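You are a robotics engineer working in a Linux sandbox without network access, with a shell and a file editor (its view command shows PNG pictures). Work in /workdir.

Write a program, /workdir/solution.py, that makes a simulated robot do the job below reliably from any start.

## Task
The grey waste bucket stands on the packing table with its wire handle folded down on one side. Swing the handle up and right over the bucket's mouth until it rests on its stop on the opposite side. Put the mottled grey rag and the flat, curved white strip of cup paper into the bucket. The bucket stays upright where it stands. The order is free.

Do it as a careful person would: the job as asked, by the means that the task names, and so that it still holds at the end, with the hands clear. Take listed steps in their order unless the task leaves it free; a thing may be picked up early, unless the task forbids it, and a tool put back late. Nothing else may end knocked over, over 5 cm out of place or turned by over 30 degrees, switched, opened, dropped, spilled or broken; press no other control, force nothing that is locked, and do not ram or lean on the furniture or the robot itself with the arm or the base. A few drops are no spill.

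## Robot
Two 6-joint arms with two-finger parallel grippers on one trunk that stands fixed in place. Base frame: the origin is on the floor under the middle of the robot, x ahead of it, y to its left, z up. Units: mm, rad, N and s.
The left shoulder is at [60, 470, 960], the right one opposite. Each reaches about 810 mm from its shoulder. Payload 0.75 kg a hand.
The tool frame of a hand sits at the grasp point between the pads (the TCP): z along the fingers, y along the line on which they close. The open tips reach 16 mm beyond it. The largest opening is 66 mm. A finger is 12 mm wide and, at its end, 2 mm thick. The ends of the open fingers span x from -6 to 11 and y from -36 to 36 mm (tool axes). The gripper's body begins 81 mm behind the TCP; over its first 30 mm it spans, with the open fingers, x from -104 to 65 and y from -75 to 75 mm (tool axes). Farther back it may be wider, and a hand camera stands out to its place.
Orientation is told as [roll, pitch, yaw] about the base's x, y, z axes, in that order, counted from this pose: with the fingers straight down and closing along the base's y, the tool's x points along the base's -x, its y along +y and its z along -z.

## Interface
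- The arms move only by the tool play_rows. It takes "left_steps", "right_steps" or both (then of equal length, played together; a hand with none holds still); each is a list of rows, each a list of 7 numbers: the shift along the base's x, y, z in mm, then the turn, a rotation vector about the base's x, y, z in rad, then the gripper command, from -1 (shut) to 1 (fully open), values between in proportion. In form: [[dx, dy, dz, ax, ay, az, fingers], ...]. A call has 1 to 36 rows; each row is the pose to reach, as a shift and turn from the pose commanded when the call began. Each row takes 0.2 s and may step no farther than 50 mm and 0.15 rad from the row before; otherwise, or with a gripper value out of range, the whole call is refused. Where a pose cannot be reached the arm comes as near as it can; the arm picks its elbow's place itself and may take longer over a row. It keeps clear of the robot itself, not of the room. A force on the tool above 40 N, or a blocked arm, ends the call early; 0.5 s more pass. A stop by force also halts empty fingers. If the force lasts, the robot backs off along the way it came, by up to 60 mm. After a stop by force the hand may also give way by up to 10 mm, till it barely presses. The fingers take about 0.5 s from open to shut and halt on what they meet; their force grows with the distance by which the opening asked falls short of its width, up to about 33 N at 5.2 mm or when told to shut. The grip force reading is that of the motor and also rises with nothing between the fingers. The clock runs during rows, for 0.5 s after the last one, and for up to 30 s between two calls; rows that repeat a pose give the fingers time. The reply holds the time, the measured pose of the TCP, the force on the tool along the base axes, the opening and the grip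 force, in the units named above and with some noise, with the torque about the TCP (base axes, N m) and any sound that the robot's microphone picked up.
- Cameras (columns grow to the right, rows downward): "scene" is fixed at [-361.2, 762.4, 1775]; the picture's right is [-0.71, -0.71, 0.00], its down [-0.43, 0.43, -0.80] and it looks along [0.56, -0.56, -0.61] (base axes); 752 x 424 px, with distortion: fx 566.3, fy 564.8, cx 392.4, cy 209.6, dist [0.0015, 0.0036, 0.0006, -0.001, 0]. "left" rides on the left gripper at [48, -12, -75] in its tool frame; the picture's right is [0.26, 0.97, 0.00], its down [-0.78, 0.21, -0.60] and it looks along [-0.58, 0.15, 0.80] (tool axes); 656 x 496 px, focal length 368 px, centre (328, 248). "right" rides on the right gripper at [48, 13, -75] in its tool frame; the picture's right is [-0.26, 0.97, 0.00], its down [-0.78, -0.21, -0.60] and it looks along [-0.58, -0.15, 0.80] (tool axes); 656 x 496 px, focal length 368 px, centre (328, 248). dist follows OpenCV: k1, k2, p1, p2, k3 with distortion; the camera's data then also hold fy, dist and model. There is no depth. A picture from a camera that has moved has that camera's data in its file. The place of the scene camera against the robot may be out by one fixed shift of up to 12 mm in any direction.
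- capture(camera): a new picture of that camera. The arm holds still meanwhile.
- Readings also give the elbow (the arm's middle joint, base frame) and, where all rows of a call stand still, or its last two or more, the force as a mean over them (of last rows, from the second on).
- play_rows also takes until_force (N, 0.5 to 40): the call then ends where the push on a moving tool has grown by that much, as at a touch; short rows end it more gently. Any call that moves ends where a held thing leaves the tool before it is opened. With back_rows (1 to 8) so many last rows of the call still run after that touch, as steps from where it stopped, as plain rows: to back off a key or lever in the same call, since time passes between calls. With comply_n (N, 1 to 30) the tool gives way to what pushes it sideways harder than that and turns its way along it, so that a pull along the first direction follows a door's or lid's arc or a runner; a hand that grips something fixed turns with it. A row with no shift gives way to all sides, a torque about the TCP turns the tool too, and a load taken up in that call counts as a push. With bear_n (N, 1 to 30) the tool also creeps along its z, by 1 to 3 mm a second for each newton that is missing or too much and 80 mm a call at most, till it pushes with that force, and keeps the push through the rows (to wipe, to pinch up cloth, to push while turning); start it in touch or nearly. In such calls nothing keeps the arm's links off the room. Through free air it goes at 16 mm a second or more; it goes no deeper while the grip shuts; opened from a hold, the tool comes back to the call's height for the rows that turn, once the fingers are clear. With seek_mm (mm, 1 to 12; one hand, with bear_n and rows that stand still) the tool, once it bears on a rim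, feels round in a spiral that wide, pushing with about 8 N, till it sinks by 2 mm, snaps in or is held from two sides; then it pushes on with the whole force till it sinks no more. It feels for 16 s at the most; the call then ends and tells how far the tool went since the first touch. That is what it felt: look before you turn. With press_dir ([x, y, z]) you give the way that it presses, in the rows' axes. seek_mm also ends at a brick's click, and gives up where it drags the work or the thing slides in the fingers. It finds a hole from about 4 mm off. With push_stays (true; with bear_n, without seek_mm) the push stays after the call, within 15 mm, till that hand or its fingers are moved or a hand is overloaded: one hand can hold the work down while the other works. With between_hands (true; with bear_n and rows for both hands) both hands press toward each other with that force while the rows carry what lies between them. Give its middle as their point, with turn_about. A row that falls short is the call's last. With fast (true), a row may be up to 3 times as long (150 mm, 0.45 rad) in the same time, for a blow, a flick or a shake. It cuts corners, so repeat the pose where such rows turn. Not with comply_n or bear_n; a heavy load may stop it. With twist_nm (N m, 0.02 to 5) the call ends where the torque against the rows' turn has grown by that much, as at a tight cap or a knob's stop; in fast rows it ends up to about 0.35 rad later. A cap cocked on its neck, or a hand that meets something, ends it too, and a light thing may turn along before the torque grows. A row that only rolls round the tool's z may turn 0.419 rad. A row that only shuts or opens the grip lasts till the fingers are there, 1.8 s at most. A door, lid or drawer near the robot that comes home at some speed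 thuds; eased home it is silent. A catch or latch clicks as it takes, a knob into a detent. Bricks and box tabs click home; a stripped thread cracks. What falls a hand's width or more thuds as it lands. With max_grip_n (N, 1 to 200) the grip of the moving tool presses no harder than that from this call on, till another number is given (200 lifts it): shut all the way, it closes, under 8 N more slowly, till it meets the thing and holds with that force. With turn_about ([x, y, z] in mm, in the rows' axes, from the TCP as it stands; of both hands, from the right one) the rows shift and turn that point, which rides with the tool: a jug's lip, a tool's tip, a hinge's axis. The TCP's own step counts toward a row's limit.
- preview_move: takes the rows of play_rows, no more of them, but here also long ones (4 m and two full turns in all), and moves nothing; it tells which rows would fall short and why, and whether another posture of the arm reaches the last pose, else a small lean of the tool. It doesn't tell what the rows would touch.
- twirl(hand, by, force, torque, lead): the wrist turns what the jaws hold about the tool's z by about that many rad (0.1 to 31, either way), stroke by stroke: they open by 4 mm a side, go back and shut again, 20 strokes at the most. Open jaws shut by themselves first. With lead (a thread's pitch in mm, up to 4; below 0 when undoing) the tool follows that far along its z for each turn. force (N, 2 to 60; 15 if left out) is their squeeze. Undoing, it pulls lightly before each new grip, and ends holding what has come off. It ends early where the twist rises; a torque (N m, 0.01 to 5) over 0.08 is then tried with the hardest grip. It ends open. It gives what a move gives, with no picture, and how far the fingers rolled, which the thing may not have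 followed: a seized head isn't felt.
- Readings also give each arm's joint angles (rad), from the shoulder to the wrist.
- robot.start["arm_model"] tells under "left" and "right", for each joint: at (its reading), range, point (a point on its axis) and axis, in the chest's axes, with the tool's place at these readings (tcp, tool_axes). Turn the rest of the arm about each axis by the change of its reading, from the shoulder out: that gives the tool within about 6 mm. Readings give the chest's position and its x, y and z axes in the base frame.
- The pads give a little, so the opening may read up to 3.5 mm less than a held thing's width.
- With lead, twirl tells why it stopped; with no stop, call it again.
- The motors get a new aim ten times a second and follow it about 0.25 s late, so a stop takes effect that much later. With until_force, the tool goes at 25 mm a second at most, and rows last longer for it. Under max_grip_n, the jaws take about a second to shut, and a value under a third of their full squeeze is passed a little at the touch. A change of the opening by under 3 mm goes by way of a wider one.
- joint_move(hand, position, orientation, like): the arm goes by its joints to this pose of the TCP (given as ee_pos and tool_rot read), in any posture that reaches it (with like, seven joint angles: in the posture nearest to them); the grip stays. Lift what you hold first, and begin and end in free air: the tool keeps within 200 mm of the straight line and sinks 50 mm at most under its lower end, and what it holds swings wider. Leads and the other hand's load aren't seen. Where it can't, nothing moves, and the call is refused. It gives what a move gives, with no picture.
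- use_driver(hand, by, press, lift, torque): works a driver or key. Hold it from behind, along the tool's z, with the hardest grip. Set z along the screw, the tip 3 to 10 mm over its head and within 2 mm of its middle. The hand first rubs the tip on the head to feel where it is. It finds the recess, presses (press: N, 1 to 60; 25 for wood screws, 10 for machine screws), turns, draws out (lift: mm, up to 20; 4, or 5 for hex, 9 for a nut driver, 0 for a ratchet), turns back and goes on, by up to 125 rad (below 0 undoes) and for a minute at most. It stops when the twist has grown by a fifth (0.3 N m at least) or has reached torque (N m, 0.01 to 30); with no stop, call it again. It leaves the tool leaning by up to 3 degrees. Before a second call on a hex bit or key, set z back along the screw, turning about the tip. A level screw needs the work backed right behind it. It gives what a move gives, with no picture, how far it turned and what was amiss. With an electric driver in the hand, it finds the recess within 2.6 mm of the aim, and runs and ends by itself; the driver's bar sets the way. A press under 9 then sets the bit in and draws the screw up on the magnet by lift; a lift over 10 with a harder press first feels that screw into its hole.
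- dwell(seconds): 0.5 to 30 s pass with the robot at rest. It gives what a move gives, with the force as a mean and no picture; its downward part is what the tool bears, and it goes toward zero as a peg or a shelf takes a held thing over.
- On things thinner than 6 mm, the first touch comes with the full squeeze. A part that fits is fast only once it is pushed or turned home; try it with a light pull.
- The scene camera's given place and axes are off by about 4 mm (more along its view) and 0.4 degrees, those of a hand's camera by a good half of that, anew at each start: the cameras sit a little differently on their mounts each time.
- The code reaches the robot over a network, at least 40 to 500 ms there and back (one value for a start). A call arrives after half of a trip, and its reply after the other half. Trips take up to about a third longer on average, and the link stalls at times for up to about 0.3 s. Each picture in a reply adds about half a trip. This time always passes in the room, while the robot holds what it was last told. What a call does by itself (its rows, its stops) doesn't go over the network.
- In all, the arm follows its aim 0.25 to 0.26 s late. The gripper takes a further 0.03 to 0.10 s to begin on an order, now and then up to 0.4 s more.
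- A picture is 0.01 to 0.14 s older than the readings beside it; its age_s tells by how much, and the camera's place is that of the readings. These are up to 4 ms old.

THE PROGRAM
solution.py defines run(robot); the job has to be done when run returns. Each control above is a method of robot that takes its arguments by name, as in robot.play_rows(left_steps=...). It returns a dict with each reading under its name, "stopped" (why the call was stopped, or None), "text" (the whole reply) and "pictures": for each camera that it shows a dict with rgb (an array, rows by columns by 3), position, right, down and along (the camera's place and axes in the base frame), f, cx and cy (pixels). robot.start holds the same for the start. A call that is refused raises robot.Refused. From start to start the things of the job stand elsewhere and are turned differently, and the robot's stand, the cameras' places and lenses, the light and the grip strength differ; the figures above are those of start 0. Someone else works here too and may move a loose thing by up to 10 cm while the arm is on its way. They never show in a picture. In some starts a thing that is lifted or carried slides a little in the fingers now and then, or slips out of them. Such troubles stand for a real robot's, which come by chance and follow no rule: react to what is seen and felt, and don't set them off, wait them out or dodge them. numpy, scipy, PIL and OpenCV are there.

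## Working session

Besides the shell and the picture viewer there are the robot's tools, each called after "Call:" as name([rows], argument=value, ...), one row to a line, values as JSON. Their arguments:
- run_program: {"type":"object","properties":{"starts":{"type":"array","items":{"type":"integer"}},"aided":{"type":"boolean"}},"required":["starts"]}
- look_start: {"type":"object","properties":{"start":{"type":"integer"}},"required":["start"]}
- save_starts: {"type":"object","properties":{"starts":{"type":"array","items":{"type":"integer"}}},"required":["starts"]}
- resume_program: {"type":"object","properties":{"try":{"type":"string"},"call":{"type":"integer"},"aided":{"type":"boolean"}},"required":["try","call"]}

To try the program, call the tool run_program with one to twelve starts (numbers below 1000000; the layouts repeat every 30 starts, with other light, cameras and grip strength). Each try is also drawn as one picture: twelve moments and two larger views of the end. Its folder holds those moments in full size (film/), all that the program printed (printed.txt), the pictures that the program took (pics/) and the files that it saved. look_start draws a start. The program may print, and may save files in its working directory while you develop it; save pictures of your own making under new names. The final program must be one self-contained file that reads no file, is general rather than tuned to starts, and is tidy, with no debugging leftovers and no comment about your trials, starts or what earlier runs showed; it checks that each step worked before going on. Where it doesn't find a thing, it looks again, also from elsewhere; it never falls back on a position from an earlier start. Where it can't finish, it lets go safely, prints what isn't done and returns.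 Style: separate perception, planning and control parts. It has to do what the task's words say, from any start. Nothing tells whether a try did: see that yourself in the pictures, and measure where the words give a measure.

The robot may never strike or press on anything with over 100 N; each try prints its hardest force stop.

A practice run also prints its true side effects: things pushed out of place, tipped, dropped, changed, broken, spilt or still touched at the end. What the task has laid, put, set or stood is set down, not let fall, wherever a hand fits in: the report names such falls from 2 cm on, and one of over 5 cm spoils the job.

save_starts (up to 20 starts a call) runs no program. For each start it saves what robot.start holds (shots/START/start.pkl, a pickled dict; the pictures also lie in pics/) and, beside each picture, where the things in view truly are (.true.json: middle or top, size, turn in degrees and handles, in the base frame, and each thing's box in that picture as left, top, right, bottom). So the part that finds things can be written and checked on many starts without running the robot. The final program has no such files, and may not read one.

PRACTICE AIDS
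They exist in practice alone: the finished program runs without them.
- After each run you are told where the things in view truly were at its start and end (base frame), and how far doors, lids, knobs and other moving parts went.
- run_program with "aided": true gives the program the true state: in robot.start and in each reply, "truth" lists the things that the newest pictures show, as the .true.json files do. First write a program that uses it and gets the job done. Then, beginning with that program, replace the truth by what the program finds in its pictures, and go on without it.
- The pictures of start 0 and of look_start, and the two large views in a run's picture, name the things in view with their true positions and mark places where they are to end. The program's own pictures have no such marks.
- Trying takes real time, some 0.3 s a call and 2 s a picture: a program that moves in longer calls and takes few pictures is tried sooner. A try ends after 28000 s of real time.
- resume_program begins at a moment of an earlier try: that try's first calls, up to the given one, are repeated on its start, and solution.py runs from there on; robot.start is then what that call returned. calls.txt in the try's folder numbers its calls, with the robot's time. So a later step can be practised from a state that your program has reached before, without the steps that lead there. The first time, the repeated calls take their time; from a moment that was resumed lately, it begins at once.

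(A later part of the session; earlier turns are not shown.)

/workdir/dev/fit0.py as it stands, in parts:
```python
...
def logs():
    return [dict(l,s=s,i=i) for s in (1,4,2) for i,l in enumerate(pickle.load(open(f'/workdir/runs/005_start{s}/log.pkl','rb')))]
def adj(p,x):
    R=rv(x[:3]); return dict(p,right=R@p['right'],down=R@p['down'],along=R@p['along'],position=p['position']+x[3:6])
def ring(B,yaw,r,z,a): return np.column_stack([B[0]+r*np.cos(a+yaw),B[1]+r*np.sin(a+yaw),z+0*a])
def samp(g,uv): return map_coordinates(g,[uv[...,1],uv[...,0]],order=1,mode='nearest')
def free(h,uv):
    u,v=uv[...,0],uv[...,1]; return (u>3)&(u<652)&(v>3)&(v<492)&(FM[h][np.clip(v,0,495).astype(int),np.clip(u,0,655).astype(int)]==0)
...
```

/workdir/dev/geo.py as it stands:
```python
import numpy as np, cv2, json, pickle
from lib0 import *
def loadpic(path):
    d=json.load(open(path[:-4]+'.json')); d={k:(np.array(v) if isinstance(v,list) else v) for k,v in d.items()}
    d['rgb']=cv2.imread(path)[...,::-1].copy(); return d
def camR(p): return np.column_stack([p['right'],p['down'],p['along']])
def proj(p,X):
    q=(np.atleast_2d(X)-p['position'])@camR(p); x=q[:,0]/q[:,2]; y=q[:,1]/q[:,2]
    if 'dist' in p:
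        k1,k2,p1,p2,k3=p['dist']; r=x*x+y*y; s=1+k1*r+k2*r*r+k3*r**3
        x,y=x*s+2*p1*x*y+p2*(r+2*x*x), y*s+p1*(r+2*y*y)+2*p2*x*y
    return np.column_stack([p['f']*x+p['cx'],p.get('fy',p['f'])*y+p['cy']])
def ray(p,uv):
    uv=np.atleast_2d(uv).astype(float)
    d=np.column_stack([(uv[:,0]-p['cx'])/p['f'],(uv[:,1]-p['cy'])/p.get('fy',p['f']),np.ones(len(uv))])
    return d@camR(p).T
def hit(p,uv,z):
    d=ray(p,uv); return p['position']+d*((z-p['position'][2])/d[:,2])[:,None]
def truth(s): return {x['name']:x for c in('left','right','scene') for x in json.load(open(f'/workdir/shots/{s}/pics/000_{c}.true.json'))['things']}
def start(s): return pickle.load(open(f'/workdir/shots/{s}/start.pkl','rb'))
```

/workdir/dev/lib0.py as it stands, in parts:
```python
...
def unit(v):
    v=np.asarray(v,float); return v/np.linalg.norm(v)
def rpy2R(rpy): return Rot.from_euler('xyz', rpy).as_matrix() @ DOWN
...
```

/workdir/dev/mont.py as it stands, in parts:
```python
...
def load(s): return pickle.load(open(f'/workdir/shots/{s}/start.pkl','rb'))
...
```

View /workdir/v/a.png

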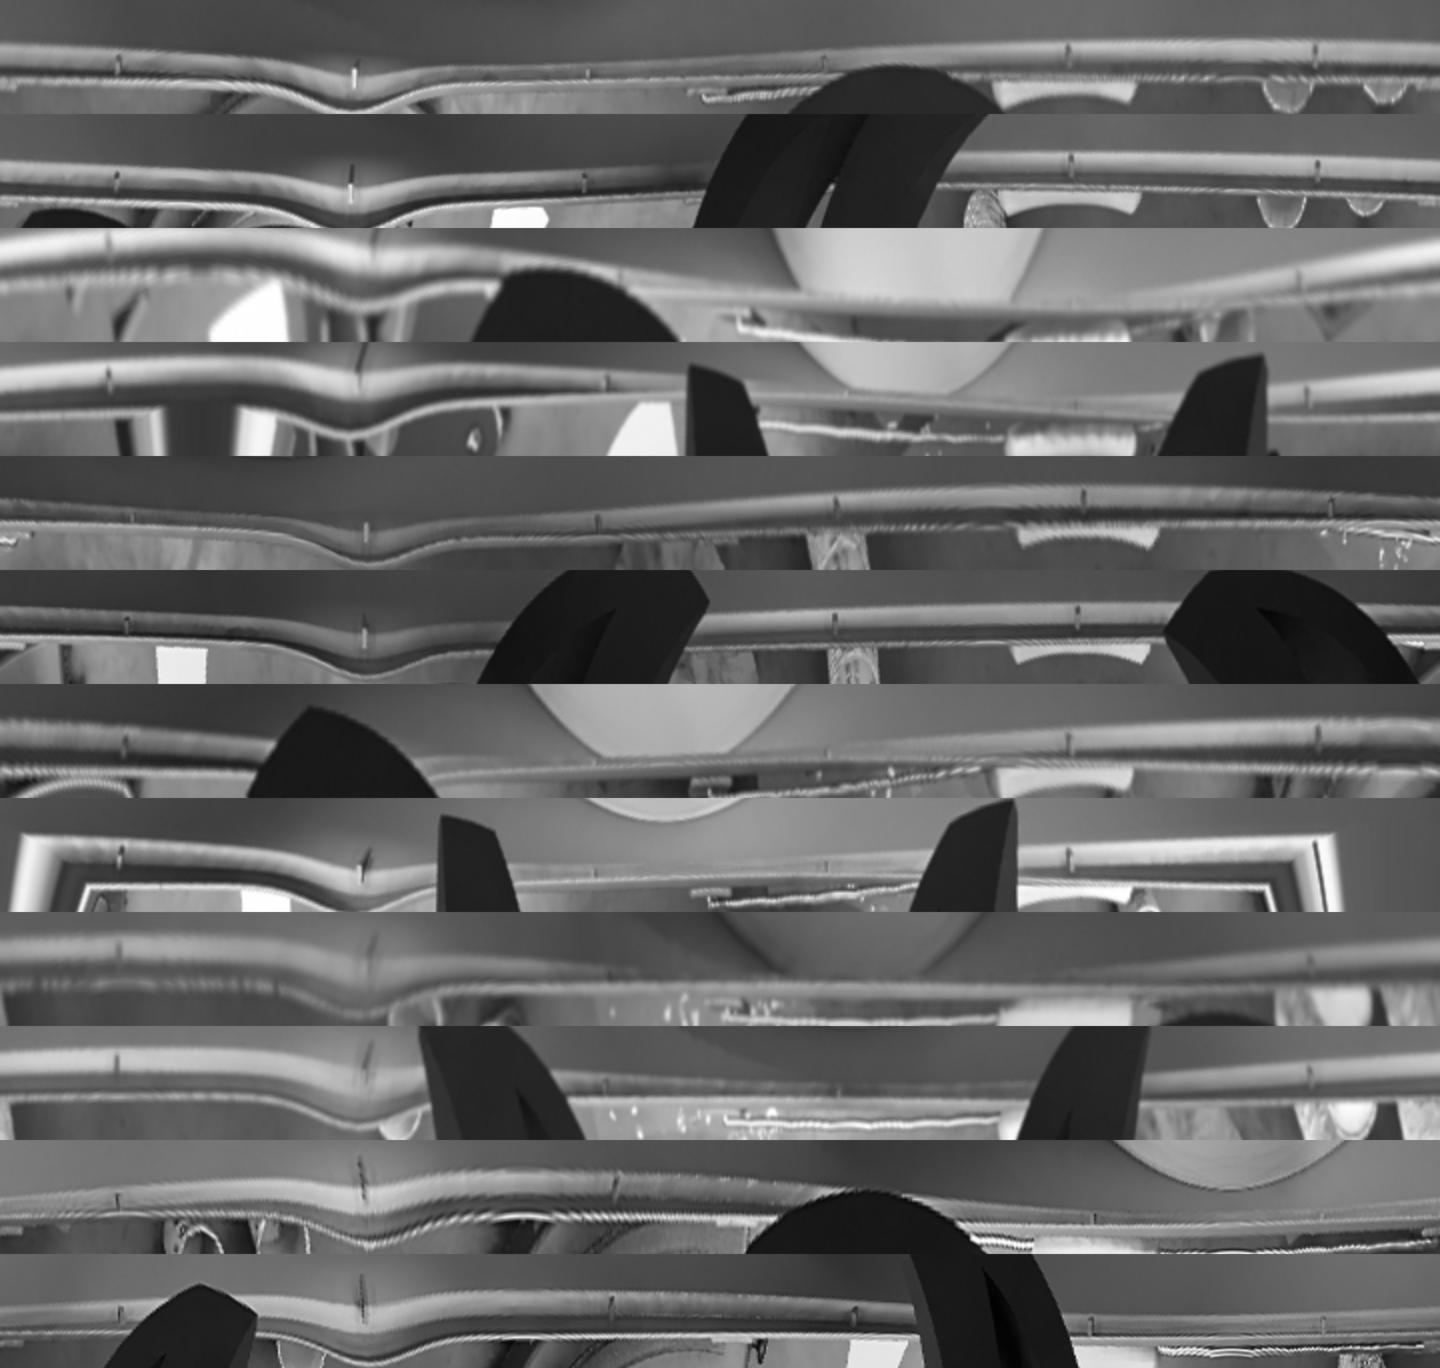

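```bash
cd /workdir; cat > dev/fit1.py <<'E'
from fit0 import *
A=np.radians(np.arange(0,360,3.)); A=A[np.abs(np.degrees(A)-90)>27]
def curves(l,p,M):
    B=l['truth']['waste bucket']['centre']; yaw=np.radians(l['truth']['waste bucket']['yaw']); out=[]
    c=p['position']; 
    for name,r,z in(('ridge',M[0],1015),('ledge',M[1],M[2]),('floor',M[3],M[4])):
        X=ring(B,yaw,r,z,A); uv=proj(p,X); t=proj(p,ring(B,yaw,r,z,A+.01))-uv; t/=np.linalg.norm(t,axis=1)[:,None]; n=np.column_stack([-t[:,1],t[:,0]])
        n*=np.sign(((proj(p,ring(B,yaw,r+1,z,A))-uv)*n).sum(1))[:,None]
        k=(1015-z)/(c[2]-z); Y=X+(c-X)*k; rr=np.hypot(Y[:,0]-B[0],Y[:,1]-B[1])
        vis=free(l['h'],uv)&((rr<(124 if name=='floor' else 126.5))|(name=='ridge'))
        out.append((name,uv,n,vis))
    return out
def measure(g,name,uv,n,w):
    s=np.arange(-w,w+.01,.25); P=uv[:,None]+n[:,None]*s[None,:,None]; N=n[:,None]
    if name=='ridge': r=2*samp(g,P)-samp(g,P+2*N)-samp(g,P-2*N)
    elif name=='ledge': r=samp(g,P+N)-samp(g,P-N)
    else: r=samp(g,P-N)-samp(g,P+N)
    k=r.argmax(1); return uv+n*s[k][:,None], (r.max(1)>0.03)&(k>0)&(k<len(s)-1)
def coarse(l,p,M):
    g=l['g2']; sh=np.stack(np.meshgrid(np.arange(-45,46,1.),np.arange(-45,46,1.)),-1).reshape(-1,1,2); sc=0
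    for name,uv,n,vis in curves(l,p,M):
        uv,n=uv[vis],n[vis]
        if not len(uv): continue
        P=uv+sh
        r=2*samp(g,P)-samp(g,P+3*n)-samp(g,P-3*n) if name=='ridge' else (samp(g,P+2*n)-samp(g,P-2*n))*(1 if name=='ledge' else -1)
        sc=sc+np.clip(r,-.15,.15).sum(1)
    return sh[sc.argmax(),0]
if __name__=='__main__':
    M=np.array([134,126,1003,100,754.]); L=[l for l in logs() if l['tag'] in('over','top')]; X=[]
    for l in L:
        p=l['pic']; l['g']=np.log(gaussian_filter(p['rgb'].mean(2),0.7)+10); l['g2']=np.log(gaussian_filter(p['rgb'].mean(2),1.3)+10); B=l['truth']['waste bucket']['centre']; c=[[B[0],B[1],1000]]
        if l['tag']=='top': X.append(prev.copy()); p=adj(p,prev); x0=prev
        sh=coarse(l,p,M); x=least_squares(lambda x:np.r_[(proj(adj(p,np.r_[x,0,0,0]),c)-proj(p,c)-sh).ravel(),x],np.zeros(3)).x
        if l['tag']=='top': X[-1][:3]+=x
        else: prev=np.r_[x,0,0,0]; X.append(prev)
    X=np.array(X)
    for w in(6,4,3,2,2,2):
        obs=[[(*measure(l['g'],nm,uv,n,w),n,vis) for nm,uv,n,vis in curves(l,adj(l['pic'],x),M)] for l,x in zip(L,X)]
        def res1(l,x,M,ob): return np.concatenate([(((c[1]-o[0])*o[2]).sum(1))[o[1]&o[3]] for c,o in zip(curves(l,adj(l['pic'],x),M),ob)]+[x[3:]/5,x[:3]/.06])
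        from scipy.sparse import lil_matrix
        ns=[len(res1(l,x,M,ob)) for l,x,ob in zip(L,X,obs)]; S=lil_matrix((sum(ns),5+6*len(L))); S[:,:5]=1; o=0
        for i,n in enumerate(ns): S[o:o+n,5+6*i:11+6*i]=1; o+=n
        r=least_squares(lambda v:np.concatenate([res1(l,v[5+6*i:11+6*i],v[:5],ob) for i,(l,ob) in enumerate(zip(L,obs))]),np.r_[M,X.ravel()],loss='soft_l1',f_scale=.5,jac_sparsity=S,x_scale=np.r_[np.ones(5),np.tile([.003]*3+[1]*3,len(L))],max_nfev=25)
        M=r.x[:5]; X=r.x[5:].reshape(-1,6); print(w,M,np.median(np.abs(r.fun)))
    for l,x in zip(L,X):
        p=l['pic']; R=l['pose'][1]; E=rv(x[:3]); dt=x[3:]+(E-np.eye(3))@(l['pose'][0]-p['position'])
        print(l['s'],l['h'],l['tag'],'rot',np.degrees(x[:3]),'cam',x[3:],'tcp',dt); l['x']=x; del l['g'],l['g2']
    pickle.dump((M,L),open('fit1.pkl','wb'))
E
cd dev; time python3 fit1.py
```

```text
6 [ 136.   130.5 1000.8   99.2  770.8] 0.34876704232920996
4 [ 136.7  131.3 1000.7   99.7  771.2] 0.28442878383870346
3 [ 137.2  131.5 1000.7  100.2  770.6] 0.2537706946279285
2 [ 137.4  132.  1000.5  100.3  770.4] 0.24227467304703612
2 [ 137.3  132.  1000.4  100.7  768.2] 0.2507639456391011
2 [ 137.1  131.8 1000.5  100.9  766.9] 0.25879771113211514
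1 left over rot [ 0.1 -1.5  0.1] cam [-9.9  4.8  1.3] tcp [-7.9  5.   2.2]
1 left over rot [ 0.5 -2.4 -0.4] cam [-12.3   5.1   5.6] tcp [-8.9  5.7  6.1]
1 right over rot [ 1.5 -3.5 -2.1] cam [-22.5  -1.3   0.9] tcp [-16.6  -0.5   3.7]
1 right over rot [ 1.8 -2.9  2.4] cam [-0.4  1.  12.9] tcp [ 3.3  4.2 14.1]
1 right top rot [-1.  -1.2 -1.3] cam [-11.3  -2.8   4.6] tcp [-9.5 -5.3  5.5]
1 right top rot [ 0.3 -1.2 -2.8] cam [-5.6 -4.2 -0. ] tcp [-3.5 -6.7  1.3]
4 left over rot [-0.6  4.6  0.7] cam [ 23.1 -16.6 -23.7] tcp [ 17.2 -17.1 -25.8]
4 left over rot [-1.9  1.6 -0.5] cam [ -0.6  -0.7 -12.5] tcp [ -3.1  -3.7 -12.4]
4 right over rot [-2.  -0.2 -1.1] cam [-0.2 -3.1 -9.2] tcp [  0.6  -6.4 -10.2]
4 right over rot [-2.5  0.9 -1.1] cam [ 2.1  2.1 14.9] tcp [ 1.  -1.9 14.2]
4 right top rot [ 0.9 -1.4  0.3] cam [-0.1 -3.   0.2] tcp [ 1.2 -2.   1.4]
4 right top rot [ 1.1 -1.3 -0.7] cam [ 0.3  0.3 -1.2] tcp [2.6 1.4 0.3]
2 left over rot [-2.  -0.  -0.3] cam [-0.8  9.2 -2.4] tcp [-0.9  6.5 -1.2]
2 left over rot [-2.4  0.9  2.7] cam [  7.6  -0.6 -25.7] tcp [  7.   -3.6 -25.4]
2 right over rot [ 0.4  0.4 -3.4] cam [ 18.9   1.1 -27.9] tcp [ 20.2  -0.5 -27.9]
2 right over rot [-0.2 -2.2 -2.9] cam [-6.6 -7.7 -0.1] tcp [-2.7 -8.8  0.5]
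2 right top rot [-3.  -0.   2.2] cam [-0.4  6.3 -7. ] tcp [-2.5  1.9 -9.9]
2 right top rot [-2.5 -0.8  2.6] cam [-0.4  3.4 -6.3] tcp [-2.  -0.5 -8.9]
real	0m13.347s
user	0m13.345s
sys	0m0.195s
```

```bash
cd /workdir/dev; cat > ov.py <<'E'
from fit1 import *
M,L=pickle.load(open('fit1.pkl','rb')); ims=[]
for k in (1,3,5,7,13,17):
    l=L[k]; p=adj(l['pic'],l['x']); im=cv2.resize(p['rgb'],None,fx=1.3,fy=1.3,interpolation=cv2.INTER_CUBIC)
    for (nm,uv,n,vis),col in zip(curves(l,p,M),[(255,0,0),(0,255,0),(0,0,255)]):
        for u in uv[vis]: cv2.circle(im,tuple(((u+.5)*1.3).astype(int)),1,col,-1)
    ims.append(im[:560,100:760])
cv2.imwrite('/workdir/v/a.png',np.vstack([np.hstack(ims[:3]),np.hstack(ims[3:])])[...,::-1])
E
python3 ov.py
```

```text
(no output)
```

View /workdir/v/a.png

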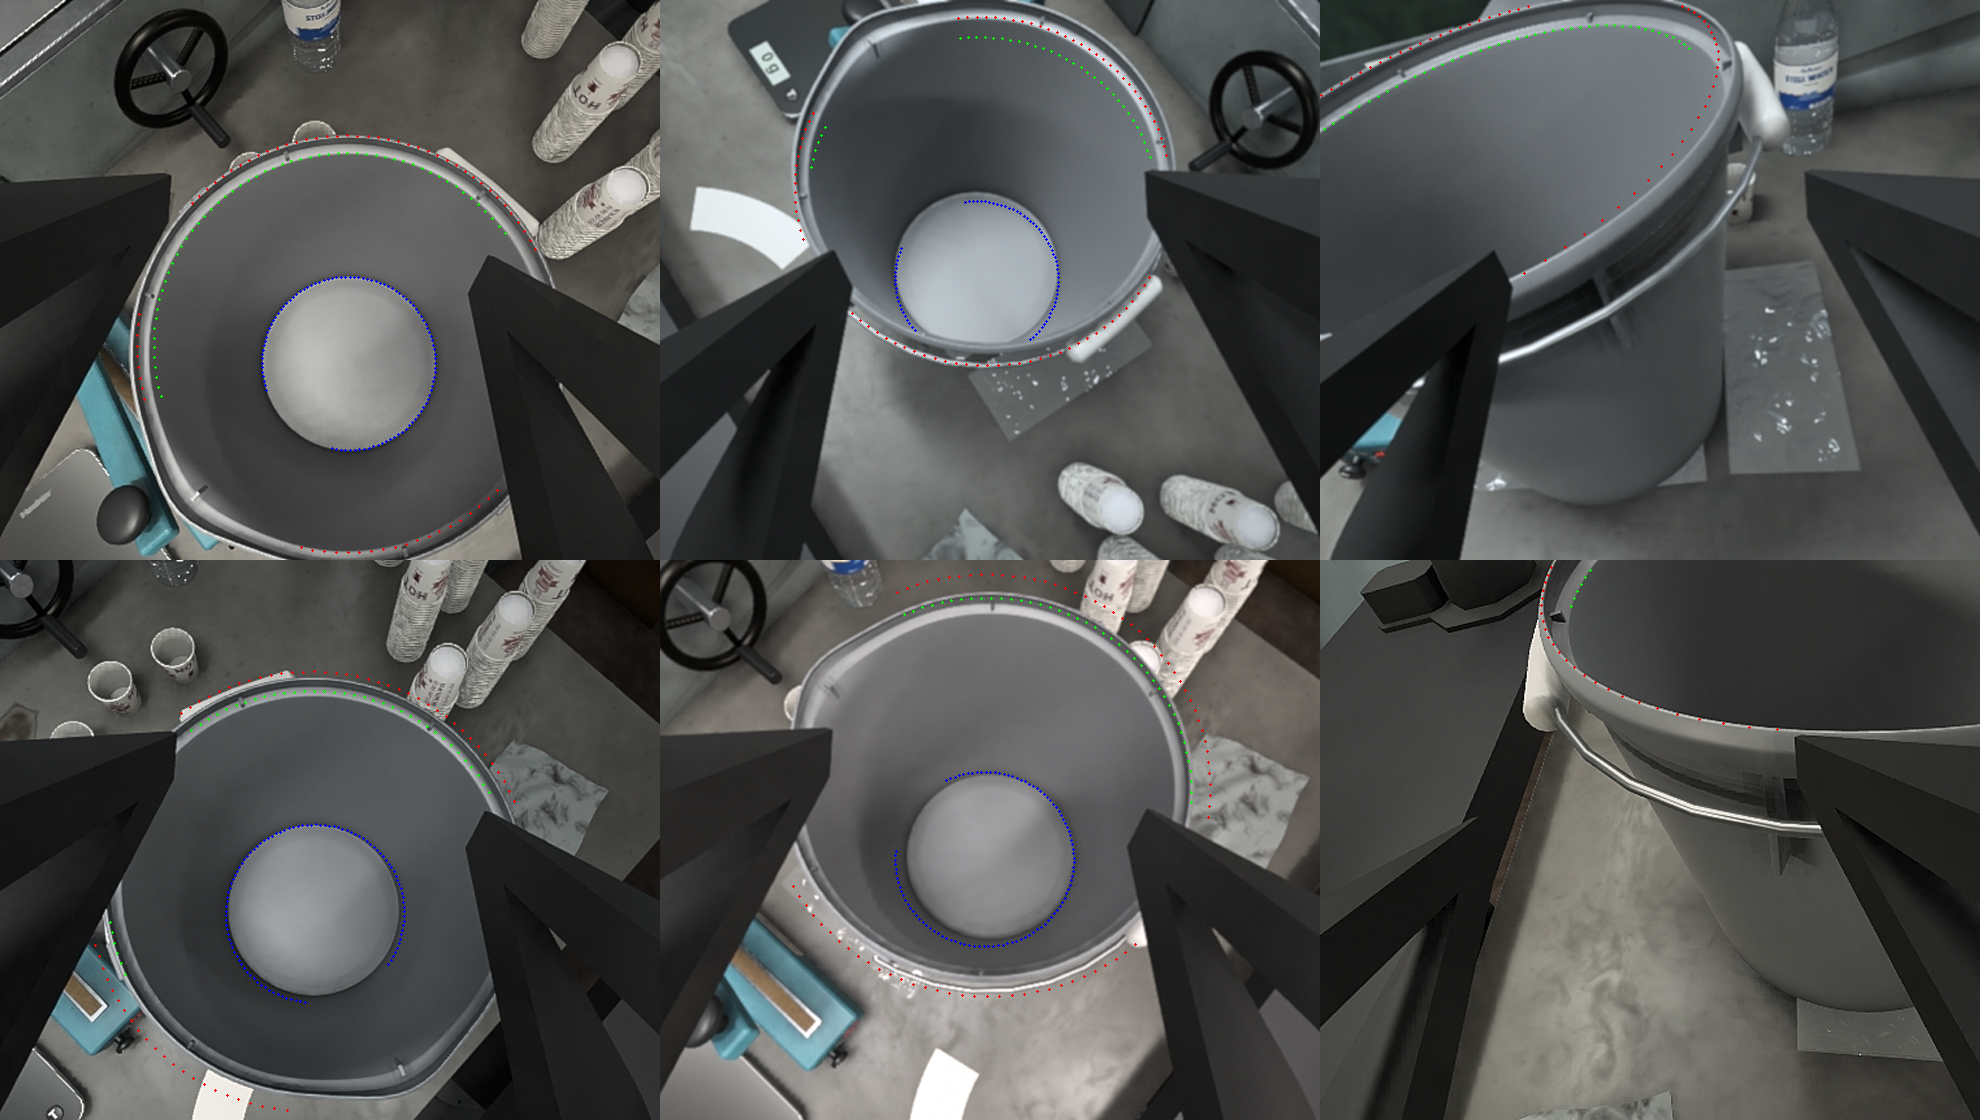

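```bash
cd /workdir/dev; cat > fit2.py <<'E'
from fit1 import *
from scipy.sparse import lil_matrix
def score(l,p,M,names,g):
    sc=0
    for name,uv,n,vis in curves(l,p,M):
        if name not in names: continue
        uv,n=uv[vis],n[vis]
        r=2*samp(g,uv)-samp(g,uv+2*n)-samp(g,uv-2*n) if name=='ridge' else (samp(g,uv+n)-samp(g,uv-n))*(1 if name=='ledge' else -1)
        sc+=np.clip(r,-.15,.15).sum()
    return sc
if __name__=='__main__':
  L=[l for l in logs() if l['tag']=='over']
  for l in L:
    p=l['pic']; g=l['g']=np.log(gaussian_filter(p['rgb'].mean(2),0.7)+10); B=l['truth']['waste bucket']['centre']; yaw=np.radians(l['truth']['waste bucket']['yaw'])
    # floor: shift search and free radius
    M=np.array([137,128,1000,100,754.]); nm,uv,n,vis=curves(l,p,M)[2]; uv,n=uv[vis],n[vis]
    sh=np.stack(np.meshgrid(np.arange(-35,36,1.),np.arange(-35,36,1.)),-1).reshape(-1,1,2)
    sc=np.clip(samp(g,uv+sh-1.5*n)-samp(g,uv+sh+1.5*n),-.5,.5).sum(1); s=sh[sc.argmax(),0]; c=[[B[0],B[1],754]]
    x=least_squares(lambda x:np.r_[(proj(adj(p,np.r_[x,0,0,0]),c)-proj(p,c)-s).ravel(),x],np.zeros(3)).x; r=100
    for it in range(3):
        M[3]=r; nm,uv,n,vis=curves(l,adj(p,np.r_[x,0,0,0]),M)[2]; o,ok=measure(g,nm,uv,n,3); ok&=vis
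        v=least_squares(lambda v:np.r_[((proj(adj(p,np.r_[v[:3],0,0,0]),ring(B,yaw,v[3],754,A))-o)*n).sum(1)[ok],v[:3]*10],np.r_[x,r],loss='soft_l1',f_scale=.3).x; x,r=v[:3],v[3]
    q=adj(p,np.r_[x,0,0,0]); res=[]
    # ridge and ledge: free centre and radius at an assumed height
    for nm,z,rs in(('ridge',1015,np.arange(132,141,.5)),('ledge',1000,np.arange(124,135,.5))):
        best=(-9,)
        for rr in rs:
            M[:3]=rr,rr,z; _,uv,n,vis=curves(l,q,M)[nm=='ledge']; uv,n=uv[vis],n[vis]
            if nm=='ledge':
                far=(ring([0,0],yaw,1,0,A)[vis][:,:2]@unit((np.array(B)-p['position'])[:2]))>-.3; uv,n=uv[far],n[far]
            sh=np.stack(np.meshgrid(np.arange(-7,7.1,.5),np.arange(-7,7.1,.5)),-1).reshape(-1,1,2); P=uv+sh
            rsp=2*samp(g,P)-samp(g,P+1.5*n)-samp(g,P-1.5*n) if nm=='ridge' else samp(g,P+n)-samp(g,P-n)
            sc=np.clip(rsp,-.2,.2).mean(1)
            if sc.max()>best[0]: best=(sc.max().round(3),rr,sh[sc.argmax(),0])
        res.append(best)
    print(l['s'],l['h'],'z',p['position'][2],'off',np.hypot(*(np.array(B)-p['position'])[:2]).round(),'floor r',r.round(2),[ (float(a),float(b),c) for a,b,c in res])
E
python3 fit2.py
```

```text
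1 left z 1436.2 off 114.0 floor r 102.07 [(0.177, 138.5, array([-0.5,  1. ])), (0.2, 134.5, array([0., 1.]))]
1 left z 1318.4 off 34.0 floor r 102.32 [(0.195, 138.0, array([-2.5,  1.5])), (0.2, 134.0, array([-1.5,  1.5]))]
1 right z 1438.1 off 253.0 floor r 100.56 [(0.141, 133.5, array([2.5, 0.5])), (0.2, 134.5, array([ 2.5, -4.5]))]
1 right z 1322.2 off 174.0 floor r 100.22 [(0.171, 132.0, array([1.5, 1.5])), (0.2, 126.5, array([ 1.5, -0.5]))]
4 left z 1435.3 off 126.0 floor r 100.9 [(0.195, 136.0, array([0.5, 0.5])), (0.2, 134.5, array([-0.5, -5.5]))]
4 left z 1319.5 off 47.0 floor r 101.12 [(0.192, 134.5, array([ 2.5, -0.5])), (0.2, 134.5, array([2., 4.]))]
4 right z 1421.9 off 202.0 floor r 102.76 [(0.171, 139.0, array([-1.,  0.])), (0.2, 130.5, array([ 0.5, -2.5]))]
4 right z 1321.4 off 140.0 floor r 102.81 [(0.199, 139.0, array([-0.5, -0.5])), (0.2, 134.5, array([ 0. , -0.5]))]
2 left z 1435.1 off 202.0 floor r 100.33 [(0.189, 136.5, array([-0.5,  1. ])), (0.2, 134.5, array([-2. ,  3.5]))]
2 left z 1320.8 off 123.0 floor r 100.92 [(0.193, 135.5, array([-1.5,  1. ])), (0.2, 134.0, array([-3.5,  4.5]))]
2 right z 1436.3 off 168.0 floor r 101.92 [(0.198, 138.0, array([1.5, 1.5])), (0.2, 134.5, array([-1. , -6.5]))]
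2 right z 1319.5 off 89.0 floor r 102.02 [(0.183, 138.0, array([-1. ,  1.5])), (0.2, 134.5, array([1.5, 1.5]))]/workdir/dev/fit2.py:33: RuntimeWarning: Mean of empty slice.
  sc=np.clip(rsp,-.2,.2).mean(1)
numpy/_core/_methods.py:136: RuntimeWarning: invalid value encountered in divide
  ret = um.true_divide(
```

```bash
cd /workdir/dev; cat > fit3.py <<'E'
from fit1 import *
from fit2 import score
from scipy.sparse import lil_matrix
def adjf(p,x): return dict(adj(p,x),f=p['f']*(1+x[6]))
def fit_one(l,M,x,ws,fprior=.012):
    x0=x.copy()
    for w in ws:
        ob=[(*measure(l['g'],nm,uv,n,w),n,vis) for nm,uv,n,vis in curves(l,adjf(l['pic'],x),M)]
        f=lambda x: np.concatenate([(((c[1]-o[0])*o[2]).sum(1))[o[1]&o[3]] for c,o in zip(curves(l,adjf(l['pic'],x),M),ob)]+[x[3:6]/3,x[:3]/.05,[(x[6]-x0[6])/fprior]])
        r=least_squares(f,x,loss='cauchy',f_scale=.6,x_scale=[.003]*3+[1]*3+[.003],max_nfev=15); x=r.x
    return x
if __name__=='__main__':
    M=np.array([137.2,131,1000,101.5,754.]); L=[l for l in logs() if l['tag']=='over']
    for l in L:
        p=l['pic']; g=l['g']=np.log(gaussian_filter(p['rgb'].mean(2),0.7)+10); B=l['truth']['waste bucket']['centre']
        nm,uv,n,vis=curves(l,p,M)[2]; uv,n=uv[vis],n[vis]
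        sh=np.stack(np.meshgrid(np.arange(-35,36,1.),np.arange(-35,36,1.)),-1).reshape(-1,1,2)
        sc=np.clip(samp(g,uv+sh-1.5*n)-samp(g,uv+sh+1.5*n),-.5,.5).sum(1); s=sh[sc.argmax(),0]; c=[[B[0],B[1],754]]
        x=least_squares(lambda x:np.r_[(proj(adj(p,np.r_[x,0,0,0]),c)-proj(p,c)-s).ravel(),x],np.zeros(3)).x
        f0={(1,'left'):.007,(1,'right'):-.011,(4,'left'):-.005,(4,'right'):.013,(2,'left'):-.009,(2,'right'):.005}[l['s'],l['h']]
        l['x']=fit_one(l,M,np.r_[x,0,0,0,f0],(2.5,2,2),.003)
    X=np.array([l['x'] for l in L])
    for w in(2.5,2,2,1.5):
        obs=[[(*measure(l['g'],nm,uv,n,w),n,vis) for nm,uv,n,vis in curves(l,adjf(l['pic'],x),M)] for l,x in zip(L,X)]
        def res1(l,x,M,ob): return np.concatenate([(((c[1]-o[0])*o[2]).sum(1))[o[1]&o[3]] for c,o in zip(curves(l,adjf(l['pic'],x),M),ob)]+[x[3:6]/6,x[:3]/.06,x[6:]/.02])
        ns=[len(res1(l,x,M,ob)) for l,x,ob in zip(L,X,obs)]; S=lil_matrix((sum(ns),5+7*len(L))); S[:,:5]=1; o=0
        for i,n in enumerate(ns): S[o:o+n,5+7*i:12+7*i]=1; o+=n
        r=least_squares(lambda v:np.concatenate([res1(l,v[5+7*i:12+7*i],np.r_[v[:4],754],ob) for i,(l,ob) in enumerate(zip(L,obs))]),np.r_[M,X.ravel()],loss='soft_l1',f_scale=.5,jac_sparsity=S,x_scale=np.r_[np.ones(5),np.tile([.003]*3+[1]*3+[.003],len(L))],max_nfev=25)
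        M=np.r_[r.x[:4],754]; X=r.x[5:].reshape(-1,7); print(w,M,np.median(np.abs(r.fun)))
    out=[]
    for l,x in zip(L,X):
        p=l['pic']; E=rv(x[:3]); dt=x[3:6]+(E-np.eye(3))@(l['pose'][0]-p['position'])
        print(l['s'],l['h'],l['tag'],'rot',np.degrees(x[:3]),'cam',x[3:6],'tcp',dt,'f%',(x[6]*100).round(2)); l['x']=x; del l['g']
    for k in (3,7,9,11):
        l=L[k]; q=adjf(l['pic'],l['x']); B=l['truth']['waste bucket']['centre']; yaw=np.radians(l['truth']['waste bucket']['yaw'])
        a=np.radians(np.arange(170,370,.125)); rs=np.arange(125,170,.2)
        im=np.stack([samp(l['pic']['rgb'].mean(2),proj(q,ring(B,yaw,r,995+.0523*r*np.sin(a),a))) for r in rs]); im=cv2.cvtColor((255*(im/255)**.7).astype(np.uint8),cv2.COLOR_GRAY2BGR)
        for r in(130,140,150,160): im[int((r-125)/.2),::6]=(0,0,255); cv2.putText(im,str(r),(0,int((r-125)/.2)),0,.4,(0,255,255))
        for d in range(180,361,15): im[::6,(d-170)*8]=(0,255,0); cv2.putText(im,str(d-180),((d-170)*8,12),0,.4,(0,255,255))
        out.append(im)
    cv2.imwrite('/workdir/v/a.png',np.vstack(out)); pickle.dump((M,L),open('fit3.pkl','wb'))
E
python3 fit3.py
```

```text
2.5 [ 139.1  133.5 1000.4  102.9  754. ] 0.21220517574418146
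2 [139.1 134.3 999.3 102.9 754. ] 0.2221548789581909
2 [139.1 134.5 999.1 102.9 754. ] 0.23520874200239394
1.5 [139.1 134.4 999.1 102.9 754. ] 0.24035606695388234
1 left over rot [ 0.8 -0.6 -0.4] cam [ 1.4 -2.5  1.2] tcp [ 2.  -1.7  1.2] f% -0.91
1 left over rot [ 1.6 -1.2 -0.5] cam [-0.8 -5.5  2.8] tcp [ 0.8 -3.3  2.8] f% -0.08
1 right over rot [ 1.1 -3.   0.7] cam [-8.9 -5.7  1.6] tcp [-5.3 -3.8  3.9] f% -2.6
1 right over rot [ 1.2 -2.9  0.6] cam [-12.9  -3.9  13.3] tcp [-8.8 -2.  14.3] f% -0.02
4 left over rot [-2.6  2.3  1.1] cam [-0.7  4.2  2.2] tcp [-3.2  1.4  2.3] f% -1.73
4 left over rot [-2.   2.7  0.8] cam [3.7 1.5 1.5] tcp [-0.2 -1.3  1.4] f% -1.45
4 right over rot [-2.6  0.4 -1.5] cam [ 0.9 -0.4  1. ] tcp [ 1.2 -4.8 -0.6] f% -0.13
4 right over rot [-2.2  0.6 -1.2] cam [ 0.2 -2.3  0.1] tcp [-0.4 -5.9 -0.5] f% 0.0
2 left over rot [-1.5 -0.1  0.4] cam [-0.2  0.8 -9.1] tcp [ 0.2 -0.9 -8.2] f% -3.7
2 left over rot [-0.9 -0.   0.3] cam [-1.3  2.9  4.8] tcp [-1.2  1.5  5. ] f% -0.98
2 right over rot [-0.9 -1.  -2. ] cam [3.2 0.2 0.9] tcp [ 5.7 -2.2  1. ] f% -1.09
2 right over rot [-1.5 -1.4 -0.4] cam [3.5 0.8 1.5] tcp [ 5.8 -1.6  1.6] f% -0.65
```

View /workdir/v/a.png

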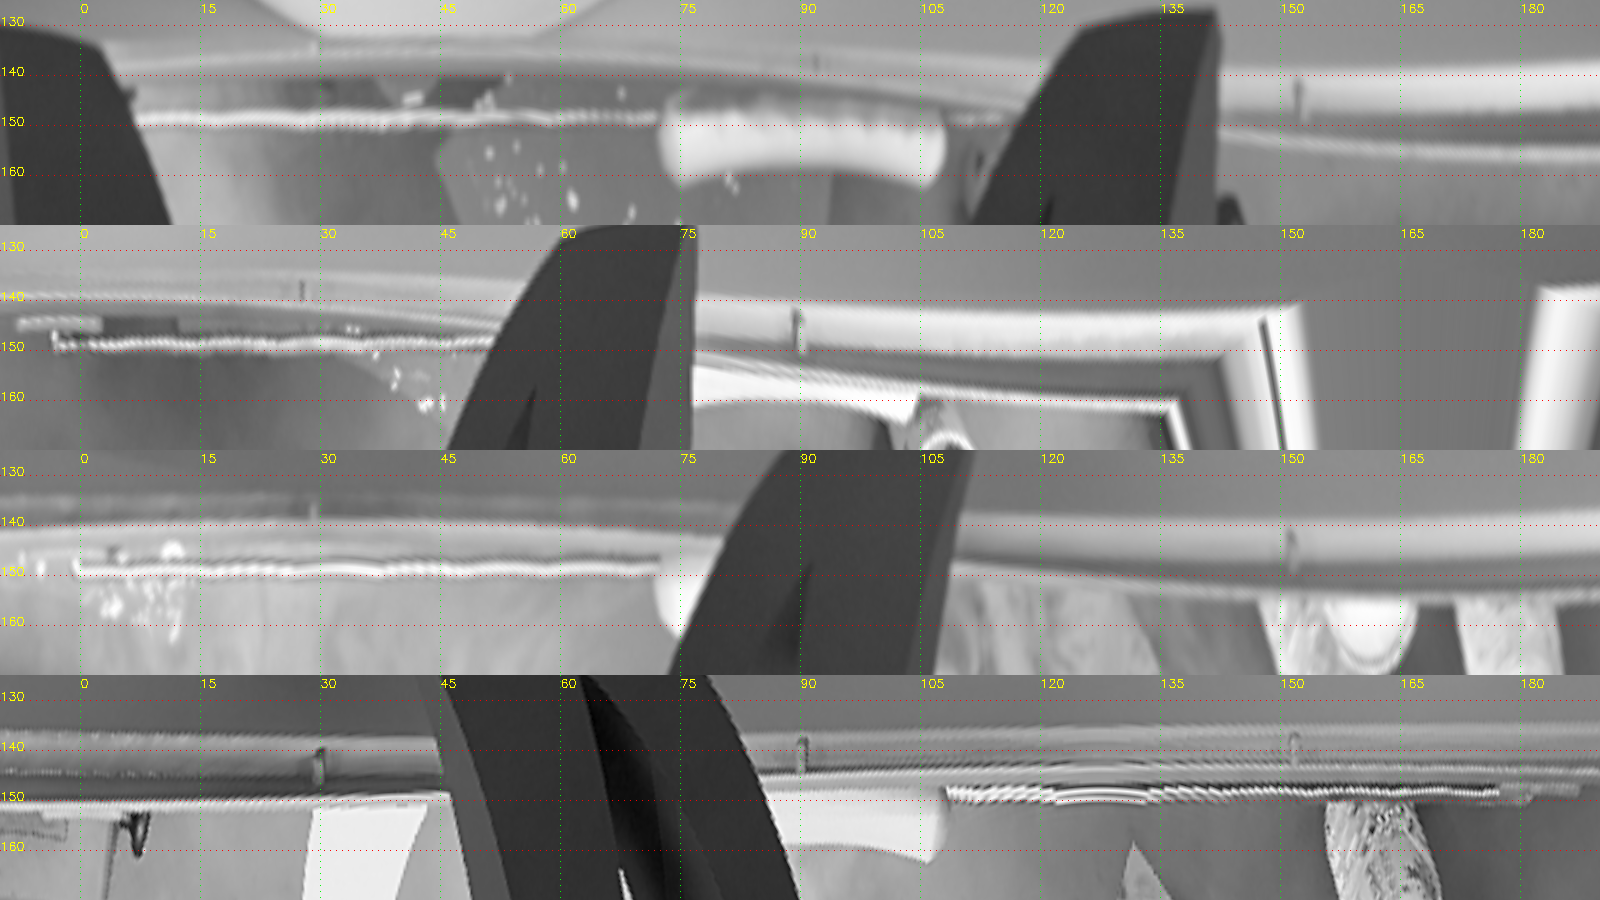

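```bash
cd /workdir/dev; cat > tips.py <<'E'
from geo import *
from kin import *
ims=[]
for s in (0,1,2,3):
  row=[]
  for h in('left','right'):
    st=start(s); p=st['pictures'][h]; T=np.array(st[h+'_ee_pos']); R=rpy2R(st[h+'_tool_rot'])
    print(s,h,(p['position']-T)@R,np.round(R.T@camR(p),3).T.tolist(),p['f'],p['cx'],p['cy'],p['rgb'].shape)
    for sy in(-1,1):
        c=proj(p,T+R@[2,sy*33,10])[0]; k=4; M=np.array([[k,0,200-k*c[0]],[0,k,200-k*c[1]]]); im=cv2.warpAffine(p['rgb'],M,(400,400),flags=cv2.INTER_CUBIC); im=(255*(im/255.)**.6).astype(np.uint8)
        for x in(-6,0,6,11):
            for z in(16,6,-4): cv2.circle(im,tuple((proj(p,T+R@[x,sy*33.5,z])[0]*k+M[:,2]).astype(int)),2,(255,0,0) if z==16 else (0,255,0),-1)
        row.append(im)
  ims.append(np.hstack(row))
cv2.imwrite('/workdir/v/a.png',np.vstack(ims[:3])[...,::-1])
print(sorted({(start(s)['pictures'][h]['f'],start(s)['pictures'][h]['rgb'].shape,tuple(start(s)['pictures'][h].keys())) for s in range(30) for h in('left','right')}))
print([start(s)['pictures']['scene']['f'] for s in range(30)])
E
python3 tips.py
```

```text
0 left [ 47.6 -12.4 -73.9] [[0.257, 0.966, -0.0], [-0.776, 0.206, -0.595], [-0.575, 0.153, 0.803]] 367.5 328.0 248.0 (496, 656, 3)
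0 right [ 49.1  12.4 -75.5] [[-0.255, 0.967, -0.001], [-0.777, -0.205, -0.595], [-0.576, -0.152, 0.803]] 367.5 328.0 248.0 (496, 656, 3)
1 left [ 47.6 -12.6 -74.2] [[0.257, 0.967, -0.001], [-0.777, 0.206, -0.595], [-0.575, 0.153, 0.804]] 367.5 328.0 248.0 (496, 656, 3)
1 right [ 47.9  13.6 -75.4] [[-0.256, 0.967, 0.0], [-0.777, -0.205, -0.596], [-0.576, -0.153, 0.803]] 367.5 328.0 248.0 (496, 656, 3)
2 left [ 47.7 -12.6 -74.1] [[0.255, 0.967, -0.001], [-0.777, 0.205, -0.596], [-0.576, 0.153, 0.803]] 367.5 328.0 248.0 (496, 656, 3)
2 right [ 48.8  12.5 -75.3] [[-0.257, 0.967, -0.0], [-0.776, -0.206, -0.596], [-0.576, -0.153, 0.803]] 367.5 328.0 248.0 (496, 656, 3)
3 left [ 47.3 -12.6 -73.8] [[0.256, 0.967, 0.002], [-0.775, 0.206, -0.598], [-0.578, 0.151, 0.802]] 367.5 328.0 248.0 (496, 656, 3)
3 right [ 46.8  13.4 -75.5] [[-0.256, 0.967, 0.001], [-0.775, -0.204, -0.598], [-0.578, -0.154, 0.802]] 367.5 328.0 248.0 (496, 656, 3)
[(367.5, (496, 656, 3), ('position', 'right', 'down', 'along', 'f', 'cx', 'cy', 'age_s', 'rgb'))]
[566.3, 418.4, 445.5, 412.0, 579.0, 417.3, 575.5, 579.0, 451.1, 577.8, 465.9, 569.7, 434.5, 579.0, 579.0, 404.7, 461.3, 439.9, 567.1, 424.1, 579.0, 533.2, 562.2, 432.6, 576.4, 445.1, 579.0, 579.0, 579.0, 435.8]
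```

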